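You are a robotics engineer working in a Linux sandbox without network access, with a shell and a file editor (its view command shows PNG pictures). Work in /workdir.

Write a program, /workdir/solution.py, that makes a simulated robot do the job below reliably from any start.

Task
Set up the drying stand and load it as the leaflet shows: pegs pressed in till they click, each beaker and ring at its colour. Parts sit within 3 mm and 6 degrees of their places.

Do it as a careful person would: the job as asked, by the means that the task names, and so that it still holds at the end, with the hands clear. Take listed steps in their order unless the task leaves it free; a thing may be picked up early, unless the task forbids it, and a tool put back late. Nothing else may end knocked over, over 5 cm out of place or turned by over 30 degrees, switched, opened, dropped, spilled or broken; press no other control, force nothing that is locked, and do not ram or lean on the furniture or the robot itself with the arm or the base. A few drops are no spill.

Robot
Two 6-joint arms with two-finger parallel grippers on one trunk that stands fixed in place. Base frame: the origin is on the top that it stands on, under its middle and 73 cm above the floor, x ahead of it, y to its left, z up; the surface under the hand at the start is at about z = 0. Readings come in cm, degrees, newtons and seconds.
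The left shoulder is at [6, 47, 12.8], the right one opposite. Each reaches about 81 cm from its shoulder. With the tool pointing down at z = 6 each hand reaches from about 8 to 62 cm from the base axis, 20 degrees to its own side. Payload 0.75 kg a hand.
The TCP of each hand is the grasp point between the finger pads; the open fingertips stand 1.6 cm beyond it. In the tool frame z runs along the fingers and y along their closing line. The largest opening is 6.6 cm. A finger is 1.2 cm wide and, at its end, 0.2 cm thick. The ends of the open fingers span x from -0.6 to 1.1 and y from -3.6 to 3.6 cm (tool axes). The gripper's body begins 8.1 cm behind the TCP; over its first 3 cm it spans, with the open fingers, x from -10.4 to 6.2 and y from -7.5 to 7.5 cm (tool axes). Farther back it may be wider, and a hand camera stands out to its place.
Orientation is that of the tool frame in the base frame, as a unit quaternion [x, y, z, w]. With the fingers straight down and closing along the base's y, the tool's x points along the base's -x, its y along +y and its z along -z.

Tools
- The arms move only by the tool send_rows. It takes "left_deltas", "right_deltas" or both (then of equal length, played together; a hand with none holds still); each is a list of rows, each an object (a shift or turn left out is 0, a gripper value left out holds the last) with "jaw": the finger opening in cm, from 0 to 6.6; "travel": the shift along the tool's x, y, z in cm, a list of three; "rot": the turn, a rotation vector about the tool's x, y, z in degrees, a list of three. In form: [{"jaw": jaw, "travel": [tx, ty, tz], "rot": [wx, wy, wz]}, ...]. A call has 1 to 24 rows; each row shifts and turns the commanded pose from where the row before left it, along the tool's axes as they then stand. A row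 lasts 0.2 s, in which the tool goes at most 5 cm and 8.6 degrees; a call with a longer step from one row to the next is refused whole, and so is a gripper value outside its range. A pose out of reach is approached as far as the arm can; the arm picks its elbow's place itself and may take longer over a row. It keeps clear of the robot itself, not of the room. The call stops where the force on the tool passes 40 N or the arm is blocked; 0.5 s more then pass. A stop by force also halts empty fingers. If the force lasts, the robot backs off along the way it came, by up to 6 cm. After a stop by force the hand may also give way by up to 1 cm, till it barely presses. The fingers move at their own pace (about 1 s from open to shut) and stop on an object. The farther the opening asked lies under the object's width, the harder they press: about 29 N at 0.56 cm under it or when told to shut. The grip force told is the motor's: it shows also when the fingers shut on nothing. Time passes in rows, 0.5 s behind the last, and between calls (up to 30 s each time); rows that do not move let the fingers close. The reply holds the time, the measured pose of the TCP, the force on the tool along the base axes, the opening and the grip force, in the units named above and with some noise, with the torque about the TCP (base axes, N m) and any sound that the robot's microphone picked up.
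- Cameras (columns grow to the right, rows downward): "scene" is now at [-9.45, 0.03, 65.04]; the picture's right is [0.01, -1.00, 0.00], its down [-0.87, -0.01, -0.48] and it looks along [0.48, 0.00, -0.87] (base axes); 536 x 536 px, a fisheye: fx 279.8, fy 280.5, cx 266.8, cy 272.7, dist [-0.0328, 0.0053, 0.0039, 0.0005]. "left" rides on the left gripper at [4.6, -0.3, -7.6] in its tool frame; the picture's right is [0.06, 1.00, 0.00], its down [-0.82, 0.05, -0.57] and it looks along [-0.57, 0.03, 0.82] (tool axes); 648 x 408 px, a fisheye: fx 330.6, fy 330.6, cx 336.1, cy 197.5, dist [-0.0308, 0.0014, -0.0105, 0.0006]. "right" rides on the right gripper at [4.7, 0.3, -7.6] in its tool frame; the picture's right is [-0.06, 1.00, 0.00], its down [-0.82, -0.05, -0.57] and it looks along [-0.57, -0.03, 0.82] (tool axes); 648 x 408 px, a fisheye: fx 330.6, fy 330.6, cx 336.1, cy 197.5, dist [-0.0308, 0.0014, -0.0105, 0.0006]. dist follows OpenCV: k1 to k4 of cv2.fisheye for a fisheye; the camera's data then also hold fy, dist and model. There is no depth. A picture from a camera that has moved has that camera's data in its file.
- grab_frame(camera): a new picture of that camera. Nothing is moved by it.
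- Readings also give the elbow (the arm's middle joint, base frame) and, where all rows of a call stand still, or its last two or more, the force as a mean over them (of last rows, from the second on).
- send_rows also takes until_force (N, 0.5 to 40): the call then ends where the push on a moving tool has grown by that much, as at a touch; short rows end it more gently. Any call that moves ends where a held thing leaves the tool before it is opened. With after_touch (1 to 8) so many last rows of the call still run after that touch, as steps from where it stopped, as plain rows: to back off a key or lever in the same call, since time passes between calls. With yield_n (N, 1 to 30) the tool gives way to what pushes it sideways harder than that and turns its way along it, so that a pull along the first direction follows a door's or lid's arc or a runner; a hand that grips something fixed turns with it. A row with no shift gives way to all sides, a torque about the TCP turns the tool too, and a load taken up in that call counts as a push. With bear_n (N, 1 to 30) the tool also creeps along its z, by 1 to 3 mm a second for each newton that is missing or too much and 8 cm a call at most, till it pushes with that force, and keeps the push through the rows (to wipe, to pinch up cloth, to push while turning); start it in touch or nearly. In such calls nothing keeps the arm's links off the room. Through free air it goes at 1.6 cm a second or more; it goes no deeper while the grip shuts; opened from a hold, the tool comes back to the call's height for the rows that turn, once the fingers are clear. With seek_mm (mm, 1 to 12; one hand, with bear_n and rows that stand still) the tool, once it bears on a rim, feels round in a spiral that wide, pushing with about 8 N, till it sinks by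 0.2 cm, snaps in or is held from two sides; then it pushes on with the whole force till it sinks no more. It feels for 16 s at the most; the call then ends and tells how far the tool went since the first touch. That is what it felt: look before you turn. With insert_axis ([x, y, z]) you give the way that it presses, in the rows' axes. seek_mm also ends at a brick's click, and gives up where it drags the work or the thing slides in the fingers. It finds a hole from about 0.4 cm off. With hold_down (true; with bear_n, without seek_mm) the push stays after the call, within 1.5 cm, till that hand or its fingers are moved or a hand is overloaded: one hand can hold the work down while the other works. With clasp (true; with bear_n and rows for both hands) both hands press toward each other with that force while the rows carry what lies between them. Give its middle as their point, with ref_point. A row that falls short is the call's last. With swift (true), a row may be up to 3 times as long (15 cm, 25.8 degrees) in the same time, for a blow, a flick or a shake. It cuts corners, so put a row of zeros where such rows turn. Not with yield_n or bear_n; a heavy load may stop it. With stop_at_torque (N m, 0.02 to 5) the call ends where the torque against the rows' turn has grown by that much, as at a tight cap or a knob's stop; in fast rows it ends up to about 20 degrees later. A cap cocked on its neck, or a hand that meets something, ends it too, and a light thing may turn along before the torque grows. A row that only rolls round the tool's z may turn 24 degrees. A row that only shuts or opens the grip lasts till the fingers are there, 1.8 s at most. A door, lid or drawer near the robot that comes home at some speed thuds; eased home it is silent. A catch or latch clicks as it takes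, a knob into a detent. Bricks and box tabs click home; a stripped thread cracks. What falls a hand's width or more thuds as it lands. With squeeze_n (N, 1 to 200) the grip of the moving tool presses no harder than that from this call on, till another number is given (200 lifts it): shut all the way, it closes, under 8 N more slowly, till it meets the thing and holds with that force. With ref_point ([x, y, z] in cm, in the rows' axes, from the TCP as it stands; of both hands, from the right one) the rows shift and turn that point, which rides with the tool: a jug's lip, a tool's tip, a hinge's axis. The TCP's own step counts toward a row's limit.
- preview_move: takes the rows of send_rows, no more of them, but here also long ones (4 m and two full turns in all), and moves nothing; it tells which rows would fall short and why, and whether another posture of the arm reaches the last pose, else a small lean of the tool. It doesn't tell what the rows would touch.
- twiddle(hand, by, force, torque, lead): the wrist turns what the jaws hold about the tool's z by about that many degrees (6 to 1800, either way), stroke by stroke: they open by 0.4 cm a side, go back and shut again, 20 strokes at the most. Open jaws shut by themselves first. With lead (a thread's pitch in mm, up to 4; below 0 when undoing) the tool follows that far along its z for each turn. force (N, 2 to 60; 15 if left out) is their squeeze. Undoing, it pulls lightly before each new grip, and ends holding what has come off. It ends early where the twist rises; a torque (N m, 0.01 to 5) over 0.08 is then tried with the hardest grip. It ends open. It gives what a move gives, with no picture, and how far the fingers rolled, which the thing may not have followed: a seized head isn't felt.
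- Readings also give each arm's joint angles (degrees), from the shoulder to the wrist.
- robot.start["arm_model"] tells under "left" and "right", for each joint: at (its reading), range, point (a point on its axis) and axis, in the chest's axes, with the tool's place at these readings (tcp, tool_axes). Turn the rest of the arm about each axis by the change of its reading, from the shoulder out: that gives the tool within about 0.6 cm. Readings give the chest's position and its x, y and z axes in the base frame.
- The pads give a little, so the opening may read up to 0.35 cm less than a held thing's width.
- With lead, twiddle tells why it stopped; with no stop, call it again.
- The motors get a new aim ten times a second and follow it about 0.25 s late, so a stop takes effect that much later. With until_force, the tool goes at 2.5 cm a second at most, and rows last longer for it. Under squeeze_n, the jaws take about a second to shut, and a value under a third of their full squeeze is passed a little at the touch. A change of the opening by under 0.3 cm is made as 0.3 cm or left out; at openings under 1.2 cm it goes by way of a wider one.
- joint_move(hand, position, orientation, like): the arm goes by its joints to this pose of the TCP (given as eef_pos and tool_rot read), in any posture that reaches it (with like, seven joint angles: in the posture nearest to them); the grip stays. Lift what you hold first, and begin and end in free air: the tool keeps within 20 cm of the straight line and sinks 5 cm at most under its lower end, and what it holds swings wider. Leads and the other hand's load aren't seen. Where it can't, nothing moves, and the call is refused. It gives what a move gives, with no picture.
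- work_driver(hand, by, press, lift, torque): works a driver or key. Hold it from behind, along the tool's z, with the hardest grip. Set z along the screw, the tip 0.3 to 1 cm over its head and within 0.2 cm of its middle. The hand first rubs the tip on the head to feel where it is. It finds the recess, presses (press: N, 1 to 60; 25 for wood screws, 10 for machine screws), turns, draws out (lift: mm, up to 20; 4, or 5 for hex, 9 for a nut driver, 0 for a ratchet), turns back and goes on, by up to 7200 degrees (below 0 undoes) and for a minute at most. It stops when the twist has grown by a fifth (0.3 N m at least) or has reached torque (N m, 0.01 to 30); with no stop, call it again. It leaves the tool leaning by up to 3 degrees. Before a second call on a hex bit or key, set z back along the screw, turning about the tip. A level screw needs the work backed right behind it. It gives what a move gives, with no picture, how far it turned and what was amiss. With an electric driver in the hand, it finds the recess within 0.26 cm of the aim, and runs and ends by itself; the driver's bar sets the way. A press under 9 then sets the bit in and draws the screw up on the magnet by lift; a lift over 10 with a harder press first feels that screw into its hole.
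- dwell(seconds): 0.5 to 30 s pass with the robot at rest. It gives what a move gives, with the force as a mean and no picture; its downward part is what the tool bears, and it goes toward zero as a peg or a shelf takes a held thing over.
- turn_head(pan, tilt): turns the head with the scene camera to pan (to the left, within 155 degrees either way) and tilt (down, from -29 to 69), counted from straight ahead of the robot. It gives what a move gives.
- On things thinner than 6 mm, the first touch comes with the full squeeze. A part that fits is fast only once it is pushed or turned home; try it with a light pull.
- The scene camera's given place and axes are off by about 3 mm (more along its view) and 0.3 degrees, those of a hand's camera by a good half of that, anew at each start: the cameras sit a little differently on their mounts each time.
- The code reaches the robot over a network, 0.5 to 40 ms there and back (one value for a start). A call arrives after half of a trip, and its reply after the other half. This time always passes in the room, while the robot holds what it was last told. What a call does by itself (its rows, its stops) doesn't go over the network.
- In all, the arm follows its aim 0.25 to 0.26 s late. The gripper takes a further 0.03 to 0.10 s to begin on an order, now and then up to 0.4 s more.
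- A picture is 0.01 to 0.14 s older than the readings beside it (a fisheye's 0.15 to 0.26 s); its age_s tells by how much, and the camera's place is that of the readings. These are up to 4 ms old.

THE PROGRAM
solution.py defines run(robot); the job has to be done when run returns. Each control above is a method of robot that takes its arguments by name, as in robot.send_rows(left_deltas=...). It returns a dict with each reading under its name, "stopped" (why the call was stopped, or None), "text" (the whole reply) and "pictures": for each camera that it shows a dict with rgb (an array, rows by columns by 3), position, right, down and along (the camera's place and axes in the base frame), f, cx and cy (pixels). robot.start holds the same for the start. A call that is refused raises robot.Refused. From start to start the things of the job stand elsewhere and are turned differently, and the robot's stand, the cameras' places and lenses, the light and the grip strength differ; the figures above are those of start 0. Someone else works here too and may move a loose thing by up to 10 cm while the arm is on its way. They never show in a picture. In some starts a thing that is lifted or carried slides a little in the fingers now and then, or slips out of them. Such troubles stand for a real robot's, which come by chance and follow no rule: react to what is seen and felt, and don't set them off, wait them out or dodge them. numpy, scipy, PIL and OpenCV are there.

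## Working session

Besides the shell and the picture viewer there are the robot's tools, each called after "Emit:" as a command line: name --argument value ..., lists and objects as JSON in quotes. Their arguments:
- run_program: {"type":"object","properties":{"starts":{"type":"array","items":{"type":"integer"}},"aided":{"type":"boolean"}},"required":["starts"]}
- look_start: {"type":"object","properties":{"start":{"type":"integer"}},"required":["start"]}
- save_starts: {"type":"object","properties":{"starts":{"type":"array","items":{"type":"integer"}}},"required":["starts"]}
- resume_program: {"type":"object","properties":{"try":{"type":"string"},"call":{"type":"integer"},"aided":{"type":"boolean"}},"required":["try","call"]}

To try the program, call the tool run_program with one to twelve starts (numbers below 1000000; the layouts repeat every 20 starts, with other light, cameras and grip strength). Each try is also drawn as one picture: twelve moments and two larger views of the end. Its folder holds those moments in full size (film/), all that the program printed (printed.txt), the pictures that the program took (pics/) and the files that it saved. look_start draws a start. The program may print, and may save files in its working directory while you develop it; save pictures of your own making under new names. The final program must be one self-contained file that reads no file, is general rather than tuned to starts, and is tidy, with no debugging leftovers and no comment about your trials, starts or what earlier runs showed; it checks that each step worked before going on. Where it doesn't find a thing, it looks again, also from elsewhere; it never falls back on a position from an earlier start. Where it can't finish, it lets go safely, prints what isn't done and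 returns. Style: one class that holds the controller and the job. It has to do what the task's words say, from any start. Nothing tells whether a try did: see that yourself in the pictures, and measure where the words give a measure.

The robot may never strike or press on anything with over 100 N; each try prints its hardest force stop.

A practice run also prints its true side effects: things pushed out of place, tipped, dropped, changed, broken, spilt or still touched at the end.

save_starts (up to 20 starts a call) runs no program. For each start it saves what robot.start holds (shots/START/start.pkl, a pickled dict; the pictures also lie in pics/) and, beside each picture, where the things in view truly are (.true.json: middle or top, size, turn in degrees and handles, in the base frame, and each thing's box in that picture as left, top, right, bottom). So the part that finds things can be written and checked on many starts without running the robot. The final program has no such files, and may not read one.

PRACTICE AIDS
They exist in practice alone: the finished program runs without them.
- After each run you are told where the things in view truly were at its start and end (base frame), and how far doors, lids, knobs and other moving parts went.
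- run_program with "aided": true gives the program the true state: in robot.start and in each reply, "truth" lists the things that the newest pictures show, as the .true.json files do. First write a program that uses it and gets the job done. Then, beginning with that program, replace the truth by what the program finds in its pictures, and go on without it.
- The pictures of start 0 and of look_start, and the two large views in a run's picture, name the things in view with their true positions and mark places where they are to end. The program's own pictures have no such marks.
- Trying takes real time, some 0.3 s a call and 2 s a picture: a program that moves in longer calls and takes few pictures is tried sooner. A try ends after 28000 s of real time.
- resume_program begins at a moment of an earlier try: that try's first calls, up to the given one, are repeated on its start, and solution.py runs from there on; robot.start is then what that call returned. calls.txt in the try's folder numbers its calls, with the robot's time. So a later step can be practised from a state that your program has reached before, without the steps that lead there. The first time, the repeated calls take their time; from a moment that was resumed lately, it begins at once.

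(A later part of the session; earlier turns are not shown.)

View /workdir/v/m0.png

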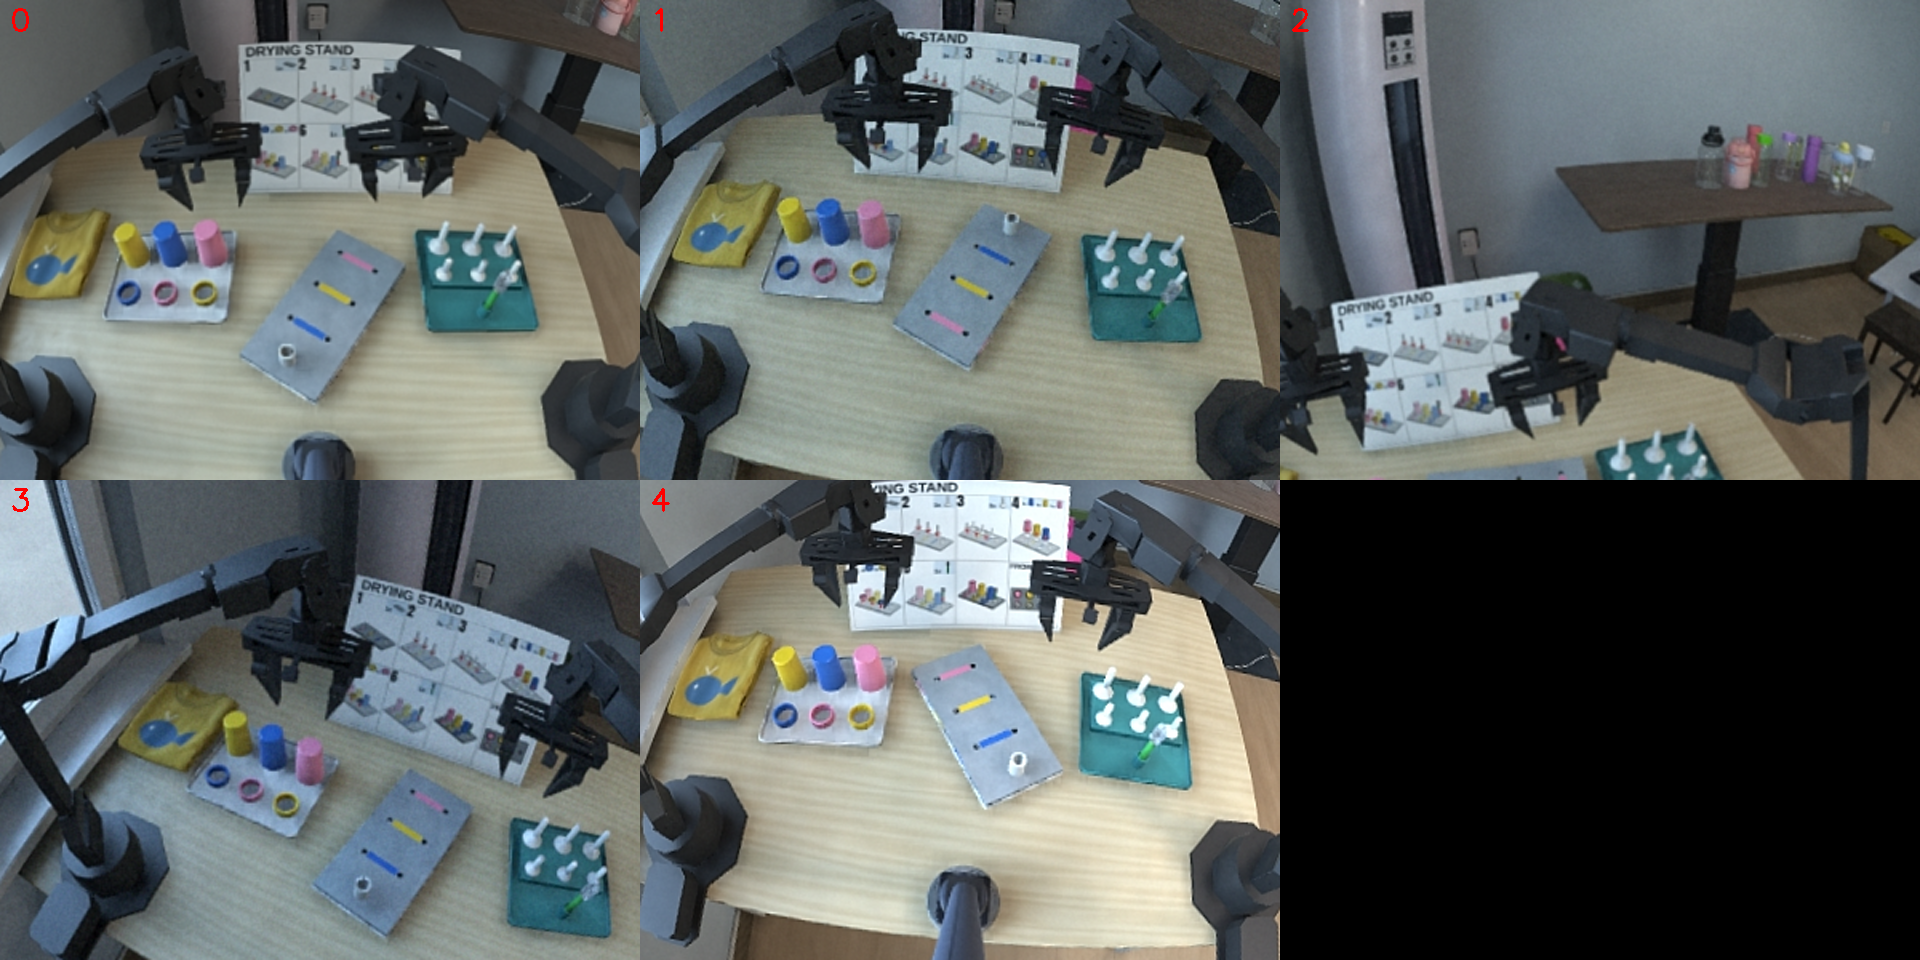

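View /workdir/v/m1.png

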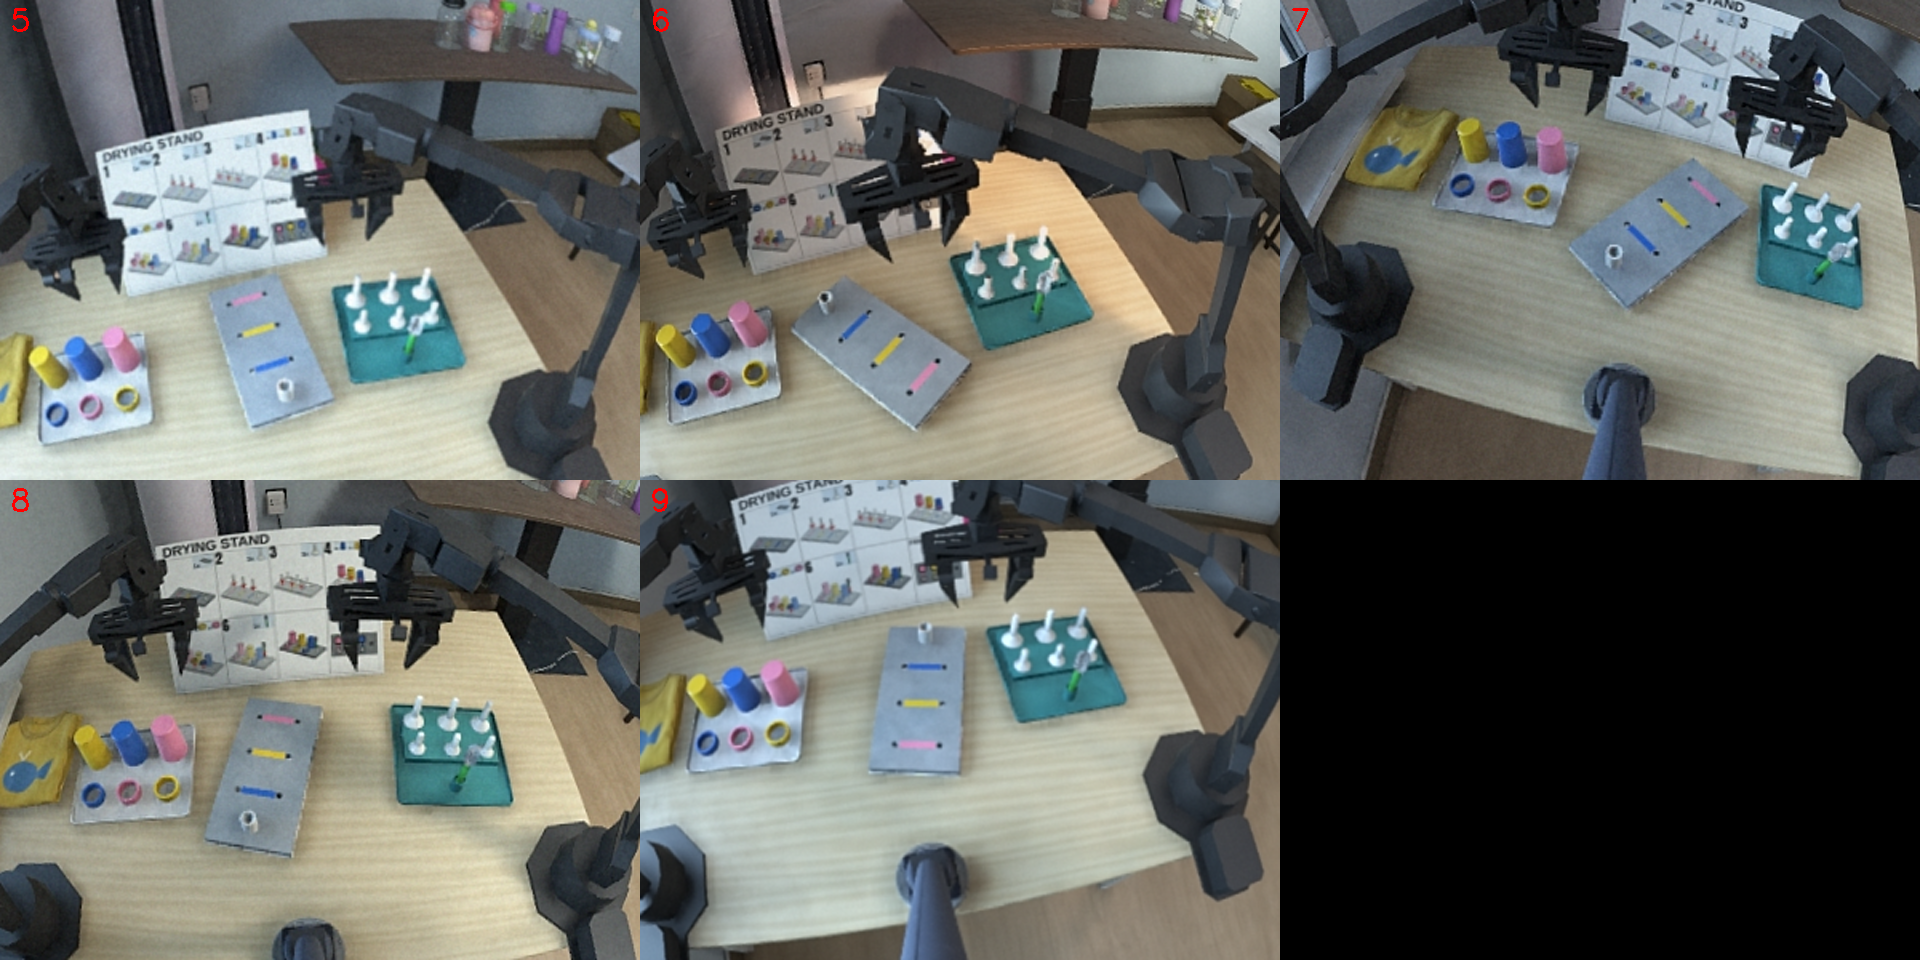

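View /workdir/v/m2.png

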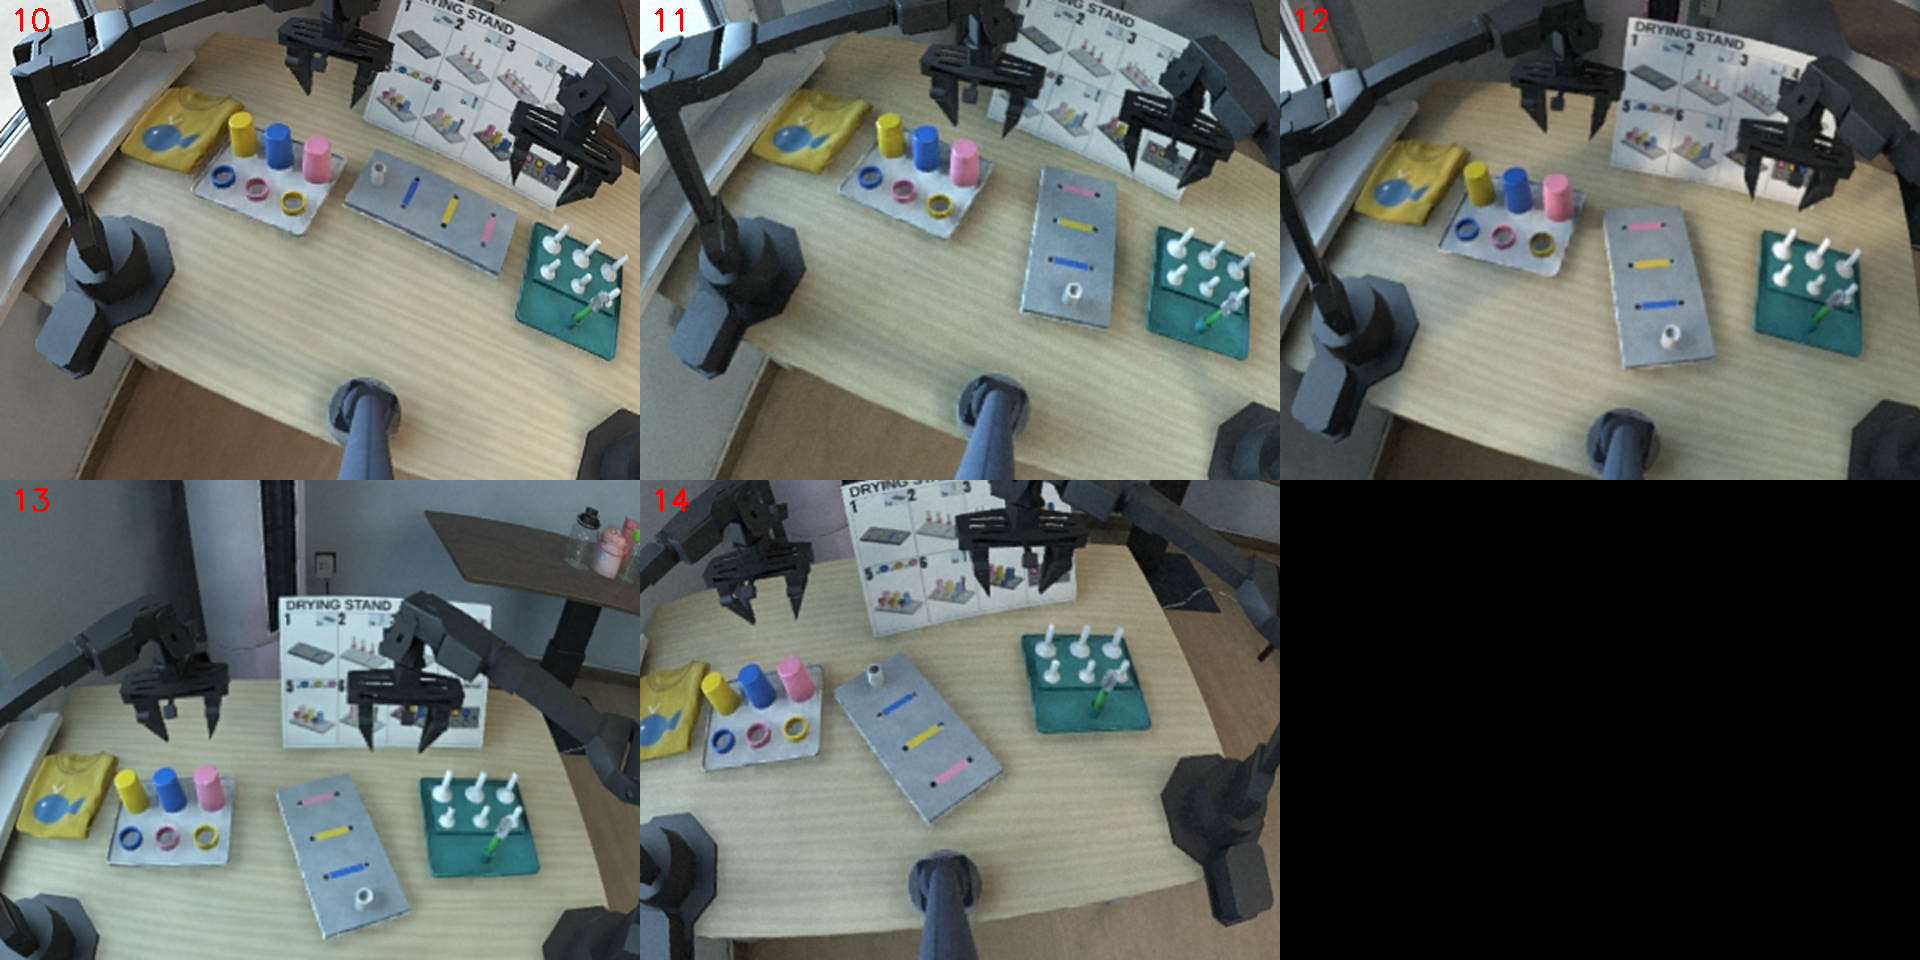

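View /workdir/v/m3.png

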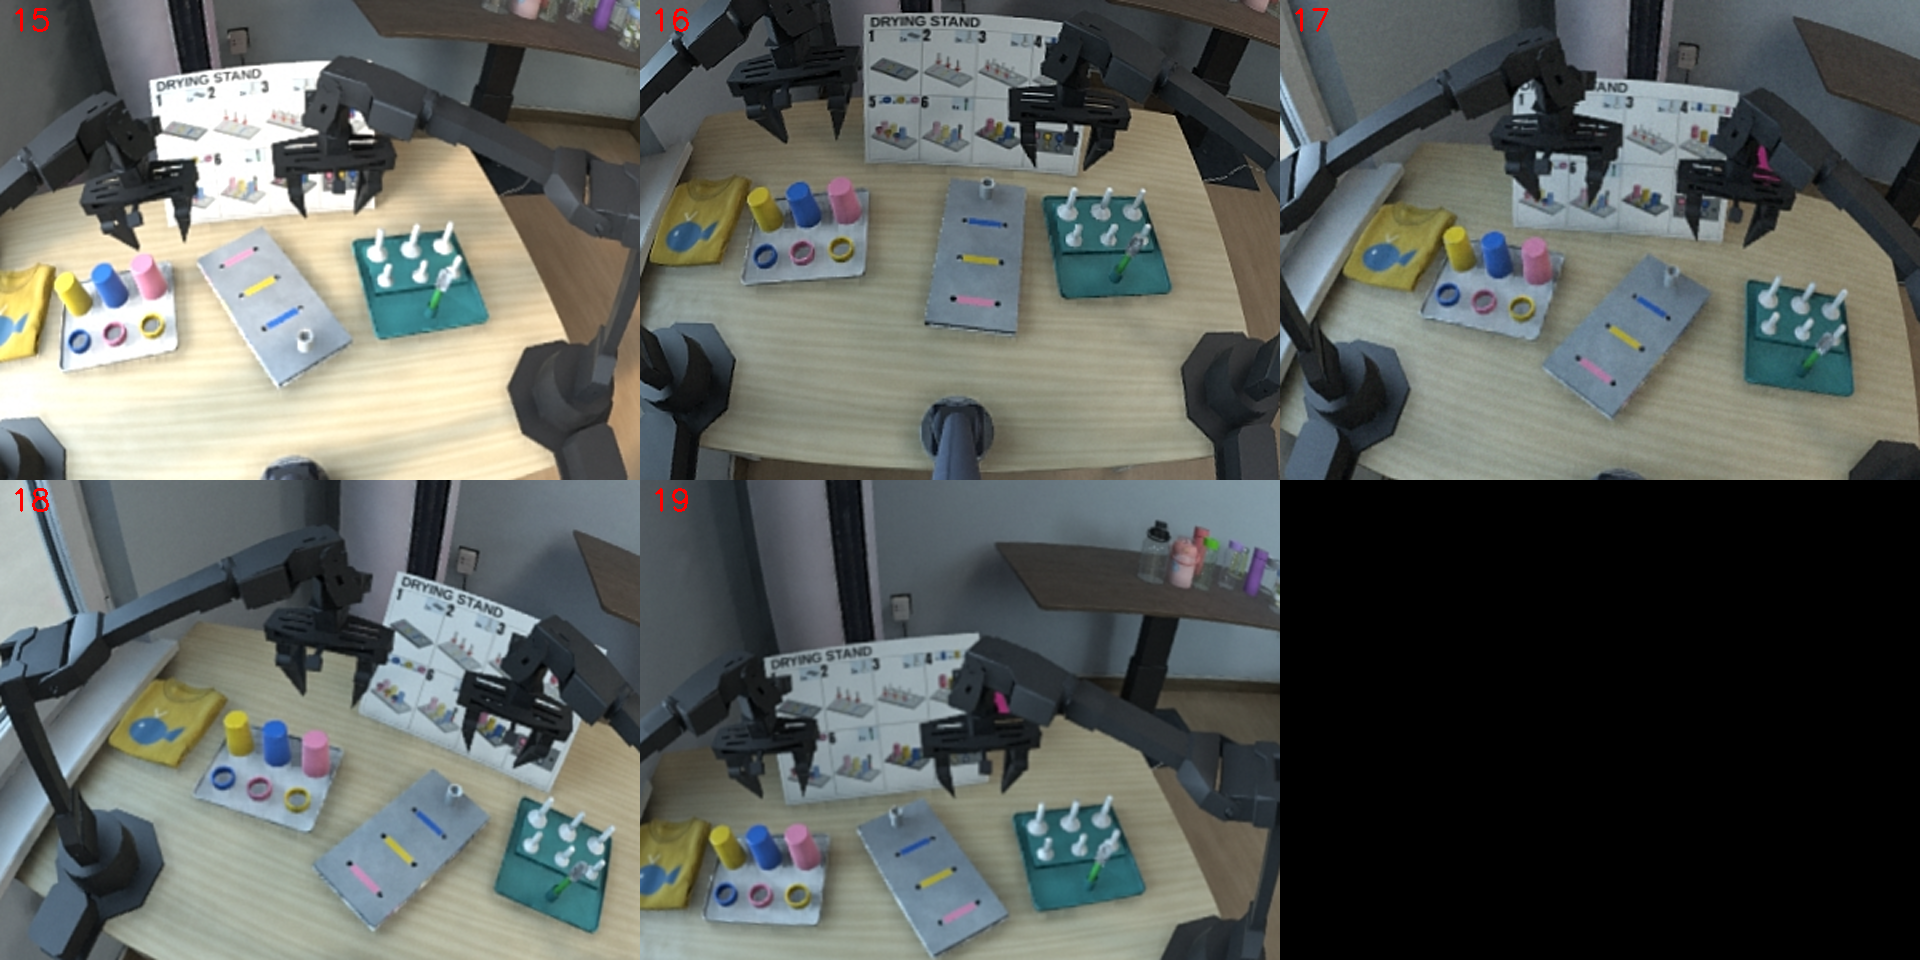

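```bash
cd /workdir; grep -E "^[0-9]|base|tray" v/truth.txt | paste - - - - | sed 's/  */ /g' | sed 's/\[29.4, 14.4, 5.4\]//; s/\[23.0, 19.0, 1.4\]//; s/\[21.0, 21.0, 3.4\]//; s/stone drying stand//'; awk '{$NF="";print}' v/truth.txt | grep -oE "^[a-z ]+" | sort | uniq -c; python3 -c "
import pickle
for s in range(20):
    d=pickle.load(open(f'shots/{s}/start.pkl','rb'))
    print(s,d['left_eef_pos'],d['left_tool_rot'],d['right_eef_pos'],d['right_tool_rot'],d['head pan, tilt'],d['chest position'],d['pictures']['scene']['position'],d['pictures']['right']['f'],d['pictures']['right']['cx'], d['arm_model']['left']['point'][0])
"
```

```text
0	  base [26.1, -1.3, 2.7]  148.0 [0.0, 5.4] 	 white beaker tray [33.0, 26.7, 0.7]  -90.0 [0.0, 1.5] 	 teal peg tray [32.6, -28.2, 1.7]  -90.0 [0.0, 3.5] 
1	  base [30.5, 1.2, 2.7]  -25.0 [0.0, 5.4] 	 white beaker tray [33.1, 27.7, 0.7]  -90.0 [0.0, 1.5] 	 teal peg tray [32.5, -28.0, 1.7]  -86.0 [0.0, 3.5] 
2	  base [35.6, 0.2, 2.7]  85.0 [0.0, 5.4] 	 teal peg tray [31.6, -27.5, 1.7]  -92.0 [0.0, 3.5] 	 white beaker tray [33.0, 29.5, 0.7]  -90.0 [0.0, 1.5] 
3	  base [28.9, 2.8, 2.7]  164.0 [0.0, 5.4] 	 teal peg tray [33.3, -27.3, 1.7]  -81.0 [0.0, 3.5] 	 white beaker tray [33.5, 30.4, 0.7]  -94.0 [0.0, 1.5] 
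4	  base [31.3, -0.7, 2.7]  -149.0 [0.0, 5.4] 	 white beaker tray [33.4, 27.2, 0.7]  -88.0 [0.0, 1.5] 	 teal peg tray [32.5, -28.2, 1.7]  -94.0 [0.0, 3.5] 
5	  base [34.8, -4.5, 2.7]  -174.0 [0.0, 5.4] 	 teal peg tray [32.7, -28.3, 1.7]  -97.0 [0.0, 3.5] 	 white beaker tray [33.2, 28.6, 0.7]  -88.0 [0.0, 1.5] 
6	  base [29.8, -1.0, 2.7]  35.0 [0.0, 5.4] 	 white beaker tray [34.3, 27.9, 0.7]  -89.0 [0.0, 1.5] 	 teal peg tray [34.0, -28.5, 1.7]  -90.0 [0.0, 3.5] 
7	  base [30.1, -1.4, 2.7]  143.0 [0.0, 5.4] 	 teal peg tray [34.0, -28.5, 1.7]  -90.0 [0.0, 3.5] 	 white beaker tray [34.9, 28.0, 0.7]  -90.0 [0.0, 1.5] 
8	  base [31.3, 4.6, 2.7]  165.0 [0.0, 5.4] 	 white beaker tray [33.0, 29.3, 0.7]  -90.0 [0.0, 1.5] 	 teal peg tray [32.3, -28.0, 1.7]  -96.0 [0.0, 3.5] 
9	  base [31.3, -3.4, 2.7]  -14.0 [0.0, 5.4] 	 white beaker tray [33.7, 28.5, 0.7]  -96.0 [0.0, 1.5] 	 teal peg tray [33.5, -28.1, 1.7]  -88.0 [0.0, 3.5] 
10	  base [38.0, 0.5, 2.7]  85.0 [0.0, 5.4] 	 white beaker tray [33.3, 30.3, 0.7]  -93.0 [0.0, 1.5] 	 teal peg tray [34.0, -28.5, 1.7]  -90.0 [0.0, 3.5] 
11	  base [31.7, -3.3, 2.7]  -171.0 [0.0, 5.4] 	 white beaker tray [33.9, 27.0, 0.7]  -96.0 [0.0, 1.5] 	 teal peg tray [32.2, -28.5, 1.7]  -85.0 [0.0, 3.5] 
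12	  base [27.6, 0.9, 2.7]  -159.0 [0.0, 5.4] 	 white beaker tray [33.3, 28.2, 0.7]  -90.0 [0.0, 1.5] 	 teal peg tray [33.2, -26.9, 1.7]  -90.0 [0.0, 3.5] 
13	  base [28.8, -2.6, 2.7]  -161.0 [0.0, 5.4] 	 white beaker tray [33.6, 27.9, 0.7]  -86.0 [0.0, 1.5] 	 teal peg tray [34.0, -28.5, 1.7]  -90.0 [0.0, 3.5] 
14	  base [26.1, 2.3, 2.7]  30.0 [0.0, 5.4] 	 white beaker tray [33.0, 29.5, 0.7]  -90.0 [0.0, 1.5] 	 teal peg tray [33.1, -28.7, 1.7]  -93.0 [0.0, 3.5] 
15	  base [33.0, -0.4, 2.7]  -156.0 [0.0, 5.4] 	 white beaker tray [34.3, 27.8, 0.7]  -86.0 [0.0, 1.5] 	 teal peg tray [32.9, -27.2, 1.7]  -90.0 [0.0, 3.5] 
16	  base [30.8, -3.4, 2.7]  -6.0 [0.0, 5.4] 	 teal peg tray [33.3, -26.1, 1.7]  -86.0 [0.0, 3.5] 	 white beaker tray [34.0, 27.9, 0.7]  -85.0 [0.0, 1.5] 
17	  base [29.3, 3.2, 2.7]  -27.0 [0.0, 5.4] 	 teal peg tray [33.9, -26.8, 1.7]  -89.0 [0.0, 3.5] 	 white beaker tray [33.0, 29.5, 0.7]  -90.0 [0.0, 1.5] 
18	  base [27.7, 0.0, 2.7]  -30.0 [0.0, 5.4] 	 white beaker tray [33.3, 27.2, 0.7]  -90.0 [0.0, 1.5] 	 teal peg tray [32.4, -27.9, 1.7]  -98.0 [0.0, 3.5] 
19	  base [33.8, -1.1, 2.7]  24.0 [0.0, 5.4] 	 white beaker tray [34.7, 28.6, 0.7]  -94.0 [0.0, 1.5] 	 teal peg tray [34.0, -28.5, 1.7]  -90.0 [0.0, 3.5] 
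     20 blue beaker 
     20 blue beaker ring 
     60 long drying peg 
     20 pink beaker 
     20 pink beaker ring 
     60 short drying peg 
     20 small green brush 
     20 stone drying stand base 
     20 teal peg tray 
     20 white beaker tray 
     20 yellow beaker 
     20 yellow beaker ring 
0 [32.15, 14.42, 21.67] [0.003, 1.0, 0.006, -0.005] [33.31, -11.3, 21.65] [-0.003, 1.0, -0.006, -0.006] [0.3, 61.0] [-0.02, -0.02, 12.8] [-9.450e+00  3.000e-02  6.504e+01] 330.6 336.1 [6.0, 47.0, -4.8]
1 [32.41, 13.89, 25.34] [0.003, 1.0, 0.006, -0.005] [33.31, -11.64, 25.8] [-0.002, 1.0, -0.007, -0.004] [6.4, 61.6] [0.0, 0.0, 12.79] [-9.57  0.72 64.97] 330.6 336.1 [6.0, 47.0, -4.8]
2 [29.77, 19.14, 29.62] [0.002, 1.0, 0.006, -0.005] [33.88, -9.55, 21.62] [-0.002, 1.0, -0.006, -0.004] [-16.5, 33.7] [-0.0, -0.0, 12.8] [-7.49 -2.52 68.79] 330.6 336.1 [6.0, 47.0, -4.8]
3 [29.31, 19.78, 26.71] [0.001, 1.0, 0.005, -0.004] [33.49, -11.02, 21.68] [-0.002, 1.0, -0.007, -0.004] [22.7, 54.1] [0.01, 0.01, 12.79] [-9.27  2.82 65.87] 330.6 336.1 [6.0, 47.0, -4.8]
4 [37.55, 18.04, 21.68] [0.003, 1.0, 0.006, -0.006] [32.93, -12.5, 21.64] [-0.002, 1.0, -0.007, -0.006] [5.4, 66.1] [0.01, -0.0, 12.8] [-10.1    0.56  64.48] 330.6 336.1 [6.0, 47.0, -4.8]
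5 [36.91, 19.4, 21.72] [0.003, 1.0, 0.006, -0.005] [37.14, -18.97, 21.68] [-0.002, 1.0, -0.006, -0.006] [-14.9, 52.0] [-0.0, 0.01, 12.79] [-8.74 -1.93 66.15] 330.6 336.1 [6.0, 47.0, -4.8]
6 [37.32, 18.53, 21.67] [0.003, 1.0, 0.006, -0.006] [27.38, -8.95, 26.1] [-0.003, 1.0, -0.006, -0.003] [-17.7, 55.8] [0.0, 0.01, 12.8] [-9.21 -2.17 65.67] 330.6 336.1 [6.0, 47.0, -4.8]
7 [31.7, 15.47, 24.12] [0.003, 1.0, 0.007, -0.005] [32.71, -13.15, 21.7] [-0.002, 1.0, -0.006, -0.005] [13.7, 68.8] [0.01, -0.01, 12.8] [-10.57   1.33  64.22] 330.6 336.1 [6.0, 47.0, -4.8]
8 [37.25, 18.76, 21.7] [0.003, 1.0, 0.006, -0.006] [32.84, -12.77, 24.69] [-0.002, 1.0, -0.007, -0.005] [-4.5, 60.1] [-0.01, -0.01, 12.8] [-9.36 -0.52 65.15] 330.6 336.1 [6.0, 47.0, -4.8]
9 [35.83, 21.32, 21.68] [0.002, 1.0, 0.005, -0.006] [32.55, -13.5, 21.67] [-0.002, 1.0, -0.006, -0.004] [-11.1, 68.8] [-0.01, -0.0, 12.79] [-10.51  -1.08  64.22] 330.6 336.1 [6.0, 47.0, -4.8]
10 [36.54, 20.08, 21.73] [0.002, 1.0, 0.005, -0.005] [33.23, -11.73, 21.7] [-0.002, 1.0, -0.005, -0.004] [23.0, 68.1] [-0.01, -0.01, 12.8] [-10.78   2.22  64.27] 330.6 336.1 [6.0, 47.0, -4.8]
11 [31.82, 15.19, 21.69] [0.003, 1.0, 0.006, -0.005] [33.86, -9.7, 21.62] [-0.001, 1.0, -0.007, -0.005] [21.9, 68.8] [0.0, 0.02, 12.8] [-10.81   2.09  64.21] 330.6 336.1 [6.0, 47.0, -4.8]
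12 [37.53, 18.13, 21.71] [0.002, 1.0, 0.006, -0.005] [32.86, -12.66, 21.7] [-0.002, 1.0, -0.007, -0.005] [14.8, 64.2] [-0.0, 0.01, 12.81] [-10.04   1.58  64.69] 330.6 336.1 [6.0, 47.0, -4.8]
13 [36.11, 20.86, 21.73] [0.003, 1.0, 0.005, -0.006] [33.98, -9.34, 21.63] [-0.002, 1.0, -0.007, -0.004] [1.7, 52.3] [-0.01, -0.0, 12.81] [-8.5   0.22 66.07] 330.6 336.1 [6.0, 47.0, -4.8]
14 [36.75, 19.66, 21.71] [0.002, 1.0, 0.005, -0.005] [32.5, -13.5, 25.42] [-0.003, 1.0, -0.006, -0.005] [-6.6, 68.1] [-0.01, 0.01, 12.82] [-10.36  -0.65  64.29] 330.6 336.1 [6.0, 47.0, -4.8]
15 [32.44, 13.77, 21.71] [0.002, 1.0, 0.006, -0.004] [33.49, -10.91, 21.63] [-0.002, 1.0, -0.007, -0.005] [-9.7, 58.3] [-0.0, 0.01, 12.81] [-9.23 -1.16 65.36] 330.6 336.1 [6.0, 47.0, -4.8]
16 [30.16, 18.46, 29.61] [0.002, 1.0, 0.006, -0.004] [32.7, -13.11, 21.65] [-0.002, 1.0, -0.007, -0.005] [1.1, 64.7] [-0.01, 0.01, 12.79] [-9.89  0.12 64.64] 330.6 336.1 [6.0, 47.0, -4.8]
17 [31.92, 15.1, 26.95] [0.002, 1.0, 0.007, -0.004] [34.47, -7.22, 21.55] [-0.002, 1.0, -0.008, -0.005] [12.5, 56.7] [-0.01, -0.0, 12.79] [-9.13  1.53 65.55] 330.6 336.1 [6.0, 47.0, -4.8]
18 [31.5, 15.97, 26.49] [0.002, 1.0, 0.005, -0.005] [34.05, -9.06, 21.61] [-0.002, 1.0, -0.007, -0.004] [20.1, 54.6] [-0.0, -0.01, 12.79] [-9.19  2.5  65.81] 330.6 336.1 [6.0, 47.0, -4.8]
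19 [36.88, 19.46, 21.76] [0.002, 1.0, 0.004, -0.006] [34.0, -9.29, 21.61] [-0.002, 1.0, -0.006, -0.004] [-6.9, 47.4] [0.01, 0.01, 12.82] [-8.13 -0.95 66.77] 330.6 336.1 [6.0, 47.0, -4.8]
```

```bash
cd /workdir; cat > base_lib.py <<'EOF'
import time, pickle
import numpy as np
import cv2
from scipy.spatial.transform import Rotation as Rot

DOWN = np.diag([-1.0, 1.0, -1.0])

def rz(d): return Rot.from_euler('z', d, degrees=True).as_matrix()
def ry(d): return Rot.from_euler('y', d, degrees=True).as_matrix()
def rx(d): return Rot.from_euler('x', d, degrees=True).as_matrix()

class Ctl:
    def __init__(s, robot):
        s.r = robot
        s.last = robot.start
        s.cmd = {h: s.pose(h) for h in ('left', 'right')}
        s.n = 0
    def pose(s, h):
        return np.array(s.last[h + '_eef_pos'], float), Rot.from_quat(s.last[h + '_tool_rot']).as_matrix()
    def rows(s, h, p, R, step=4.0, turn=8.0, jaw=None, frm=None):
        p0, R0 = frm or s.cmd[h]
        p = np.array(p, float)
        w = Rot.from_matrix(R0.T @ R).as_rotvec()
        n = max(1, int(np.ceil(max(np.linalg.norm(p - p0) / step, np.degrees(np.linalg.norm(w)) / turn))))
        out = []
        for i in range(n):
            Ri = R0 @ Rot.from_rotvec(w * i / n).as_matrix()
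            row = dict(travel=(Ri.T @ (p - p0) / n).tolist(), rot=np.degrees(w / n).tolist())
            if jaw is not None: row['jaw'] = jaw
            out.append(row)
        return out
    def move(s, h, p, R, step=4.0, turn=8.0, jaw=None, **kw):
        rows = s.rows(h, p, R, step, turn, jaw)
        for i in range(0, len(rows), 24):
            t = time.time()
            s.last = s.r.send_rows(**{h + '_deltas': rows[i:i + 24]}, **kw)
        s.cmd[h] = (np.array(p, float), R)
        q, Q = s.pose(h)
        print('move', h, np.round(p, 2), 'err', np.round(q - p, 2), np.round(Rot.from_matrix(Q @ R.T).as_rotvec(degrees=True), 2), 'F', s.last[h + '_ft_force'], s.last['stopped'], list(s.last.get('pictures', {})), round(time.time() - t, 2))
        return s.last
    def snap(s, cam, name):
        t = time.time()
        r = s.r.grab_frame(camera=cam)
        d = dict(r); d['pictures'] = {k: dict(v) for k, v in r['pictures'].items()}
        d['last'] = {k: v for k, v in s.last.items() if k != 'pictures'}
        pickle.dump(d, open(name + '.pkl', 'wb'))
        cv2.imwrite(name + '.png', r['pictures'][cam]['rgb'][:, :, ::-1])
        print('snap', name, round(time.time() - t, 2))
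        return r
EOF
cat base_lib.py > solution.py; cat >> solution.py <<'EOF'

def run(robot):
    c = Ctl(robot)
    print([m for m in dir(robot) if not m.startswith('_')])
    r = c.move('left', [30, 30, 28], DOWN)
    print(r['text'])
    r = c.move('right', [30, -30, 28], DOWN)
    r = robot.turn_head(pan=0, tilt=45); print(r['text'], r.keys())
    r = c.snap('scene', 'scene0'); print(r['text'], r.keys())
    for i, (y, z) in enumerate([(-12, 24), (-4, 24), (4, 24), (4, 15), (-4, 15), (-12, 15)]):
        c.move('right', [40, y, z], ry(-35) @ DOWN)
        c.snap('right', f'leaf{i}')
    c.move('right', [30, -8, 20], DOWN)
    c.snap('right', 'base0')
    c.move('right', [27, -2, 14], ry(25) @ DOWN)
    c.snap('right', 'base1')
    c.move('right', [30, -8, 22], DOWN)
    c.move('right', [33, -21, 18], DOWN)
    c.snap('right', 'peg0')
    c.move('right', [33, -10, 14], rz(-90) @ DOWN)
    c.snap('right', 'peg1')
    c.move('right', [30, -14, 10], rz(-90) @ ry(-30) @ DOWN)
    c.snap('right', 'peg2')
    c.move('left', [28, 27, 14], DOWN)
    c.snap('left', 'cup0')
    c.move('left', [22, 27, 9], ry(-30) @ DOWN)
    c.snap('left', 'cup1')
EOF
```

```text
(no output)
```

Emit:
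run_program --starts '[0]' --aided true

```text
start 0: the program ran to its end; ended at 25 s after 31 calls; force stops 0; side effects: none; picture: runs/002_start0/film.png
truly, at the start (base frame, cm): stone drying stand base middle [26.1, -1.3, 2.7], turned 148.0 degrees; pink beaker middle [37.1, 19.0, 4.6], turned -90.0 degrees; pink beaker ring middle [28.8, 26.7, 1.5], turned -90.0 degrees; yellow beaker middle [37.2, 34.2, 4.6], turned -90.0 degrees; yellow beaker ring middle [28.7, 19.5, 1.5], turned -90.0 degrees; blue beaker middle [37.2, 26.6, 4.6], turned -90.0 degrees; blue beaker ring middle [28.8, 33.9, 1.5], turned -90.0 degrees; small green brush middle [25.6, -28.2, 6.8], turned -90.0 degrees; long drying peg middle [38.6, -21.6, 4.8], turned -90.0 degrees; short drying peg middle [32.6, -21.7, 3.6], turned -90.0 degrees; long drying peg middle [38.6, -28.1, 4.8], turned -90.0 degrees; short drying peg middle [32.6, -28.2, 3.6], turned -90.0 degrees; long drying peg middle [38.6, -34.6, 4.8], turned -90.0 degrees; short drying peg middle [32.6, -34.7, 3.6], turned -90.0 degrees; white beaker tray middle [33.0, 26.7, 0.7], turned -90.0 degrees; teal peg tray middle [32.6, -28.2, 1.7], turned -90.0 degrees
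truly, at the end (base frame, cm): stone drying stand base middle [26.1, -1.3, 2.7], turned 148.0 degrees; pink beaker middle [37.1, 19.0, 4.6], turned -90.0 degrees; pink beaker ring middle [28.8, 26.7, 1.5], turned -90.0 degrees; yellow beaker middle [37.2, 34.2, 4.6], turned -90.0 degrees; yellow beaker ring middle [28.7, 19.5, 1.5], turned -90.0 degrees; blue beaker middle [37.2, 26.6, 4.6], turned -90.0 degrees; blue beaker ring middle [28.8, 33.9, 1.5], turned -90.0 degrees; small green brush middle [25.6, -28.2, 6.8], turned -90.0 degrees; long drying peg middle [38.6, -21.6, 4.8], turned -90.0 degrees; short drying peg middle [32.6, -21.7, 3.6], turned -90.0 degrees; long drying peg middle [38.6, -28.1, 4.8], turned -90.0 degrees; short drying peg middle [32.6, -28.2, 3.6], turned -90.0 degrees; long drying peg middle [38.6, -34.6, 4.8], turned -90.0 degrees; short drying peg middle [32.6, -34.7, 3.6], turned -90.0 degrees; white beaker tray middle [33.0, 26.7, 0.7], turned -90.0 degrees; teal peg tray middle [32.6, -28.2, 1.7], turned -90.0 degrees
[5.99, 47.0, 43.4]
right_eef_pos: [30.07, -29.8, 27.89]
right_tool_rot: [0.002, 1.0, 0.002, -0.002]
right_ft_force: [6.0, 5.5, 3.4]
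right_moment: [0.08, -0.22, -0.02]
right_opening: 6.59
right_finger_force: 0.1
right_joint angles: [35.3, -11.3, 0.0, 92.8, 0.3, 98.7, 35.5]
right_elbow: [6.0, -47.0, 43.4]
chest position: [-0.02, -0.02, 12.8]
chest axes: [[1.0, 0.0, 0.0], [0.0, 1.0, 0.0], [0.0, 0.0, 1.0]]
head pan, tilt: [0.1, 45.1] dict_keys(['stopped', 'text', 'time', 'left_eef_pos', 'left_tool_rot', 'left_ft_force', 'left_moment', 'left_opening', 'left_finger_force', 'left_joint angles', 'left_elbow', 'right_eef_pos', 'right_tool_rot', 'right_ft_force', 'right_moment', 'right_opening', 'right_finger_force', 'right_joint angles', 'right_elbow', 'chest position', 'chest axes', 'head pan, tilt', 'truth', 'pictures'])
snap scene0 0.83
taken dict_keys(['stopped', 'text', 'taken', 'truth', 'pictures'])
move right [ 40 -12  24] err [-0.33 -0.39 -0.02] [ 0.03  0.7  -0.11] F [-4.9, -8.5, -2.5] None [] 1.02
snap leaf0 0.71
move right [40 -4 24] err [-0.36 -0.23 -0.01] [0.33 0.09 0.1 ] F [-4.9, -12.4, -5.1] None [] 0.63
snap leaf1 0.73
move right [40  4 24] err [-0.12 -2.06  0.12] [ 0.03 -0.02 -0.11] F [-3.4, -7.5, -2.0] None [] 0.78
snap leaf2 0.74
move right [40  4 15] err [-0.03 -1.87 -1.46] [-1.52  0.81 -0.12] F [9.8, 21.5, 0.7] None [] 0.8
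snap leaf3 1.01
move right [40 -4 15] err [ 0.01 -1.89 -0.81] [-0.87  0.45 -0.28] F [7.0, 11.9, 0.1] None [] 0.59
snap leaf4 0.66
move right [ 40 -12  15] err [ 0.08 -1.93 -0.52] [-0.3   0.45 -0.57] F [5.9, 9.3, -0.4] None [] 0.54
snap leaf5 0.65
move right [30 -8 20] err [ 0.1  -2.22  0.1 ] [ 0.11 -0.57 -0.11] F [-5.8, -8.9, -4.0] None [] 0.9
snap base0 0.69
move right [27 -2 14] err [-0.11 -2.02  0.08] [-0.06 -0.4   0.25] F [-8.5, -12.3, -3.0] None [] 0.8
snap base1 0.92
move right [30 -8 22] err [ 0.22 -1.76 -0.55] [-0.57  0.57 -0.23] F [7.8, 12.1, 4.4] None [] 0.8
move right [ 33 -21  18] err [ 0.07 -1.83 -0.24] [-0.23  0.46 -0.34] F [7.9, 7.3, 1.0] None [] 0.78
snap peg0 0.69
move right [ 33 -10  14] err [-0.16 -2.26  0.18] [ 0.32  0.   -0.16] F [-5.9, -7.6, -1.5] None [] 1.74
snap peg1 1.03
move right [ 30 -14  10] err [-0.08 -2.    0.19] [0.59 0.12 0.14] F [-5.1, -9.8, -0.8] None [] 0.78
snap peg2 0.67
move left [28 27 14] err [0.15 0.09 0.58] [-0.46 -0.23  0.11] F [0.3, -0.2, 4.3] None [] 0.69
snap cup0 0.63
move left [22 27  9] err [ 0.11 -0.11  0.15] [-0.21  0.2   0.78] F [0.5, -5.8, 0.6] None [] 0.74
snap cup1 0.64
```

```bash
cd /workdir; ls runs/002_start0 runs/002_start0/*/; cat runs/002_start0/calls.txt | cut -c1-250; head -50 runs/002_start0/printed.txt; python3 -c "
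import pickle
d=pickle.load(open('runs/002_start0/leaf2.pkl','rb'))
print(d['last']['text']); print(d['text'], d['taken']); print(d['truth'])
"
```

```text
runs/002_start0:
base0.pkl
base0.png
base1.pkl
base1.png
calls.txt
cup0.pkl
cup0.png
cup1.pkl
cup1.png
film
film.png
leaf0.pkl
leaf0.png
leaf1.pkl
leaf1.png
leaf2.pkl
leaf2.png
leaf3.pkl
leaf3.png
leaf4.pkl
leaf4.png
leaf5.pkl
leaf5.png
peg0.pkl
peg0.png
peg1.pkl
peg1.png
peg2.pkl
peg2.png
pics
printed.txt
scene0.pkl
scene0.png
solution.py

runs/002_start0/film/:
00_0s.png
01_0s.png
02_5s.png
03_5s.png
04_10s.png
05_10s.png
06_15s.png
07_15s.png
08_21s.png
09_21s.png
10_25s.png
11_25s.png

runs/002_start0/pics/:
000_left.json
000_left.png
000_right.json
000_right.png
000_scene.json
000_scene.png
004_scene.json
004_scene.png
006_right.json
006_right.png
008_right.json
008_right.png
010_right.json
010_right.png
013_right.json
013_right.png
015_right.json
015_right.png
017_right.json
017_right.png
019_right.json
019_right.png
022_right.json
022_right.png
025_right.json
025_right.png
028_right.json
028_right.png
030_right.json
030_right.png
032_left.json
032_left.png
034_left.json
034_left.png
1 1.6 s send_rows
2 3.3 s send_rows
3 4.5 s turn_head
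4 4.6 s grab_frame
5 6.3 s send_rows
6 6.4 s grab_frame
7 7.3 s send_rows
8 7.4 s grab_frame
9 8.7 s send_rows
10 8.7 s grab_frame
11 9.9 s send_rows
12 10.0 s grab_frame
13 10.9 s send_rows
14 11.0 s grab_frame
15 11.9 s send_rows
16 12.0 s grab_frame
17 13.6 s send_rows
18 13.6 s grab_frame
19 14.9 s send_rows
20 15.0 s grab_frame
21 16.4 s send_rows
22 17.7 s send_rows
23 17.7 s grab_frame
24 20.7 s send_rows
25 20.7 s grab_frame
26 22.1 s send_rows
27 22.1 s grab_frame
28 23.5 s send_rows
29 23.6 s grab_frame
30 24.9 s send_rows
31 24.9 s grab_frame
['Refused', 'start']
move left [30 30 28] err [ 0.31 -0.27 -0.02] [-0.23 -0.11  0.34] F [6.6, -5.9, 4.9] None [] 0.92
time: 1.6
left_eef_pos: [30.31, 29.73, 27.98]
left_tool_rot: [-0.003, 1.0, -0.002, 0.001]
left_ft_force: [6.6, -5.9, 4.9]
left_moment: [-0.1, -0.32, 0.03]
left_opening: 6.59
left_finger_force: 0.0
left_joint angles: [35.3, -11.0, 0.0, 92.3, 0.1, 98.6, 35.6]
left_elbow: [6.1, 46.88, 43.39]
right_eef_pos: [33.35, -11.26, 21.59]
right_tool_rot: [-0.003, 1.0, -0.005, -0.005]
right_ft_force: [0.7, 0.8, 0.5]
right_moment: [0.01, 0.08, 0.0]
right_opening: 6.59
right_finger_force: 0.1
right_joint angles: [52.5, 19.0, 0.0, 66.5, 0.1, 95.4, 52.2]
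right_elbow: [15.41, -34.8, 39.21]
left joints allow a turn about the tool's z of: [210.0, -140.0]
chest position: [-0.02, -0.02, 12.8]
chest axes: [[1.0, 0.0, 0.0], [0.0, 1.0, 0.0], [0.0, 0.0, 1.0]]
head pan, tilt: [0.3, 61.0]
move right [ 30 -30  28] err [ 0.1   0.25 -0.09] [ 0.23  0.11 -0.34] F [5.6, 5.0, 3.4] None [] 1.03
time: 4.5
left_eef_pos: [30.25, 29.78, 27.93]
left_tool_rot: [-0.002, 1.0, -0.002, 0.0]
left_ft_force: [7.7, -5.5, 3.5]
left_moment: [-0.11, -0.29, 0.08]
left_opening: 6.59
left_finger_force: 0.1
left_joint angles: [35.3, -11.1, 0.0, 92.4, 0.1, 98.6, 35.5]
left_elbow: [5.99, 47.0, 43.4]
right_eef_pos: [30.07, -29.8, 27.89]
right_tool_rot: [0.002, 1.0, 0.002, -0.002]
right_ft_force: [6.0, 5.5, 3.4]
right_moment: [0.08, -0.22, -0.02]
right_opening: 6.59
right_finger_force: 0.1
right_joint angles: [35.3, -11.3, 0.0, 92.8, 0.3, 98.7, 35.5]
right_elbow: [6.0, -47.0, 43.4]
chest position: [-0.02, -0.02, 12.8]
chest axes: [[1.0, 0.0, 0.0], [0.0, 1.0, 0.0], [0.0, 0.0, 1.0]]
head pan, tilt: [0.1, 45.1] dict_keys(['stopped', 'text', 'time', 'left_eef_pos', 'left_tool_rot', 'left_ft_force', 'left_moment', 'left_opening', 'left_finger_force', 'left_joint angles', 'left_elbow', 'right_eef_pos', 'right_tool_rot', 'right_ft_force', 'right_moment', 'right_opening', 'right_finger_force', 'right_joint angles', 'right_elbow', 'chest position', 'chest axes', 'head pan, tilt', 'truth', 'pictures'])
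snap scene0 0.83
taken dict_keys(['stopped', 'text', 'taken', 'truth', 'pictures'])
move right [ 40 -12  24] err [-0.33 -0.39 -0.02] [ 0.03  0.7  -0.11] F [-4.9, -8.5, -2.5] None [] 1.02
snap leaf0 0.71
move right [40 -4 24] err [-0.36 -0.23 -0.01] [0.33 0.09 0.1 ] F [-4.9, -12.4, -5.1] None [] 0.63
snap leaf1 0.73
time: 8.7
left_eef_pos: [30.24, 29.79, 27.93]
left_tool_rot: [-0.003, 1.0, -0.002, 0.0]
left_ft_force: [7.1, -5.7, 4.0]
left_moment: [-0.11, -0.32, 0.08]
left_opening: 6.59
left_finger_force: 0.1
left_joint angles: [35.3, -11.1, 0.0, 92.5, 0.1, 98.6, 35.5]
left_elbow: [5.99, 47.0, 43.4]
right_eef_pos: [39.88, 1.94, 24.12]
right_tool_rot: [0.001, 0.954, 0.0, 0.301]
right_ft_force: [-3.4, -7.5, -2.0]
right_moment: [0.21, -0.05, 0.17]
right_opening: 6.59
right_finger_force: 0.0
right_joint angles: [65.4, 49.3, 0.0, 15.7, -31.7, 97.4, 56.3]
right_elbow: [17.1, -22.81, 27.81]
right hand out of reach, approached as far as the arm can: row 2 (row 2: the arm is stretched; short by 2.0 cm and 0.0 degrees)
right joints allow a turn about the tool's z of: [120.0, -230.0]
chest position: [-0.02, -0.02, 12.8]
chest axes: [[1.0, 0.0, 0.0], [0.0, 1.0, 0.0], [0.0, 0.0, 1.0]]
head pan, tilt: [0.1, 45.1]
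taken 
[{'name': 'stone drying stand base', 'centre': [26.1, -1.3, 2.7], 'size': [29.4, 14.4, 5.4], 'yaw': 148.0, 'tilt': 0, 'foot_top_z': [0.0, 5.4]}, {'name': 'pink beaker', 'centre': [37.1, 19.0, 4.6], 'size': [5.2, 5.2, 7.8], 'yaw': -90.0, 'tilt': 0, 'foot_top_z': [0.7, 8.5]}, {'name': 'pink beaker ring', 'centre': [28.8, 26.7, 1.5], 'size': [4.5, 4.5, 1.6], 'yaw': -90.0, 'tilt': 0, 'foot_top_z': [0.7, 2.3]}, {'name': 'yellow beaker', 'centre': [37.2, 34.2, 4.6], 'size': [5.2, 5.2, 7.8], 'yaw': -90.0, 'tilt': 0, 'foot_top_z': [0.7, 8.5]}, {'name': 'yellow beaker ring', 'centre': [28.7, 19.5, 1.5], 'size': [4.5, 4.5, 1.6], 'yaw': -90.0, 'tilt': 0, 'foot_top_z': [0.7, 2.3]}, {'name': 'blue beaker', 'centre': [37.2, 26.6, 4.6], 'size': [5.2, 5.2, 7.8], 'yaw': -90.0, 'tilt': 0, 'foot_top_z': [0.7, 8.5]}, {'name': 'blue beaker ring', 'centre': [28.8, 33.9, 1.5], 'size': [4.5, 4.5, 1.6], 'yaw': -90.0, 'tilt': 0, 'foot_top_z': [0.7, 2.3]}, {'name': 'small green brush', 'centre': [25.6, -28.2, 6.8], 'size': [2.1, 2.1, 12.2], 'yaw': -90.0, 'tilt': 0, 'foot_top_z': [0.7, 12.9]}, {'name': 'long drying peg', 'centre': [38.6, -21.6, 4.8], 'size': [3.8, 3.8, 7.9], 'yaw': -90.0, 'tilt': 0, 'foot_top_z': [0.9, 8.8]}, {'name': 'short drying peg', 'centre': [32.6, -21.7, 3.6], 'size': [2.9, 2.9, 5.5], 'yaw': -90.0, 'tilt': 0, 'foot_top_z': [0.9, 6.4]}, {'name': 'long drying peg', 'centre': [38.6, -28.1, 4.8], 'size': [3.8, 3.8, 7.9], 'yaw': -90.0, 'tilt': 0, 'foot_top_z': [0.9, 8.8]}, {'name': 'short drying peg', 'centre': [32.6, -28.2, 3.6], 'size': [2.9, 2.9, 5.5], 'yaw': -90.0, 'tilt': 0, 'foot_top_z': [0.9, 6.4]}, {'name': 'long drying peg', 'centre': [38.6, -34.6, 4.8], 'size': [3.8, 3.8, 7.9], 'yaw': -90.0, 'tilt': 0, 'foot_top_z': [0.9, 8.8]}, {'name': 'short drying peg', 'centre':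 [32.6, -34.7, 3.6], 'size': [2.9, 2.9, 5.5], 'yaw': -90.0, 'tilt': 0, 'foot_top_z': [0.9, 6.4]}, {'name': 'white beaker tray', 'centre': [33.0, 26.7, 0.7], 'size': [23.0, 19.0, 1.4], 'yaw': -90.0, 'tilt': 0, 'foot_top_z': [0.0, 1.5]}, {'name': 'drying stand leaflet', 'centre': [62.8, -5.9, 13.3], 'size': [42.0, 19.3, 26.5], 'yaw': -89.0, 'tilt': 0, 'foot_top_z': [0.0, 26.5]}]
```

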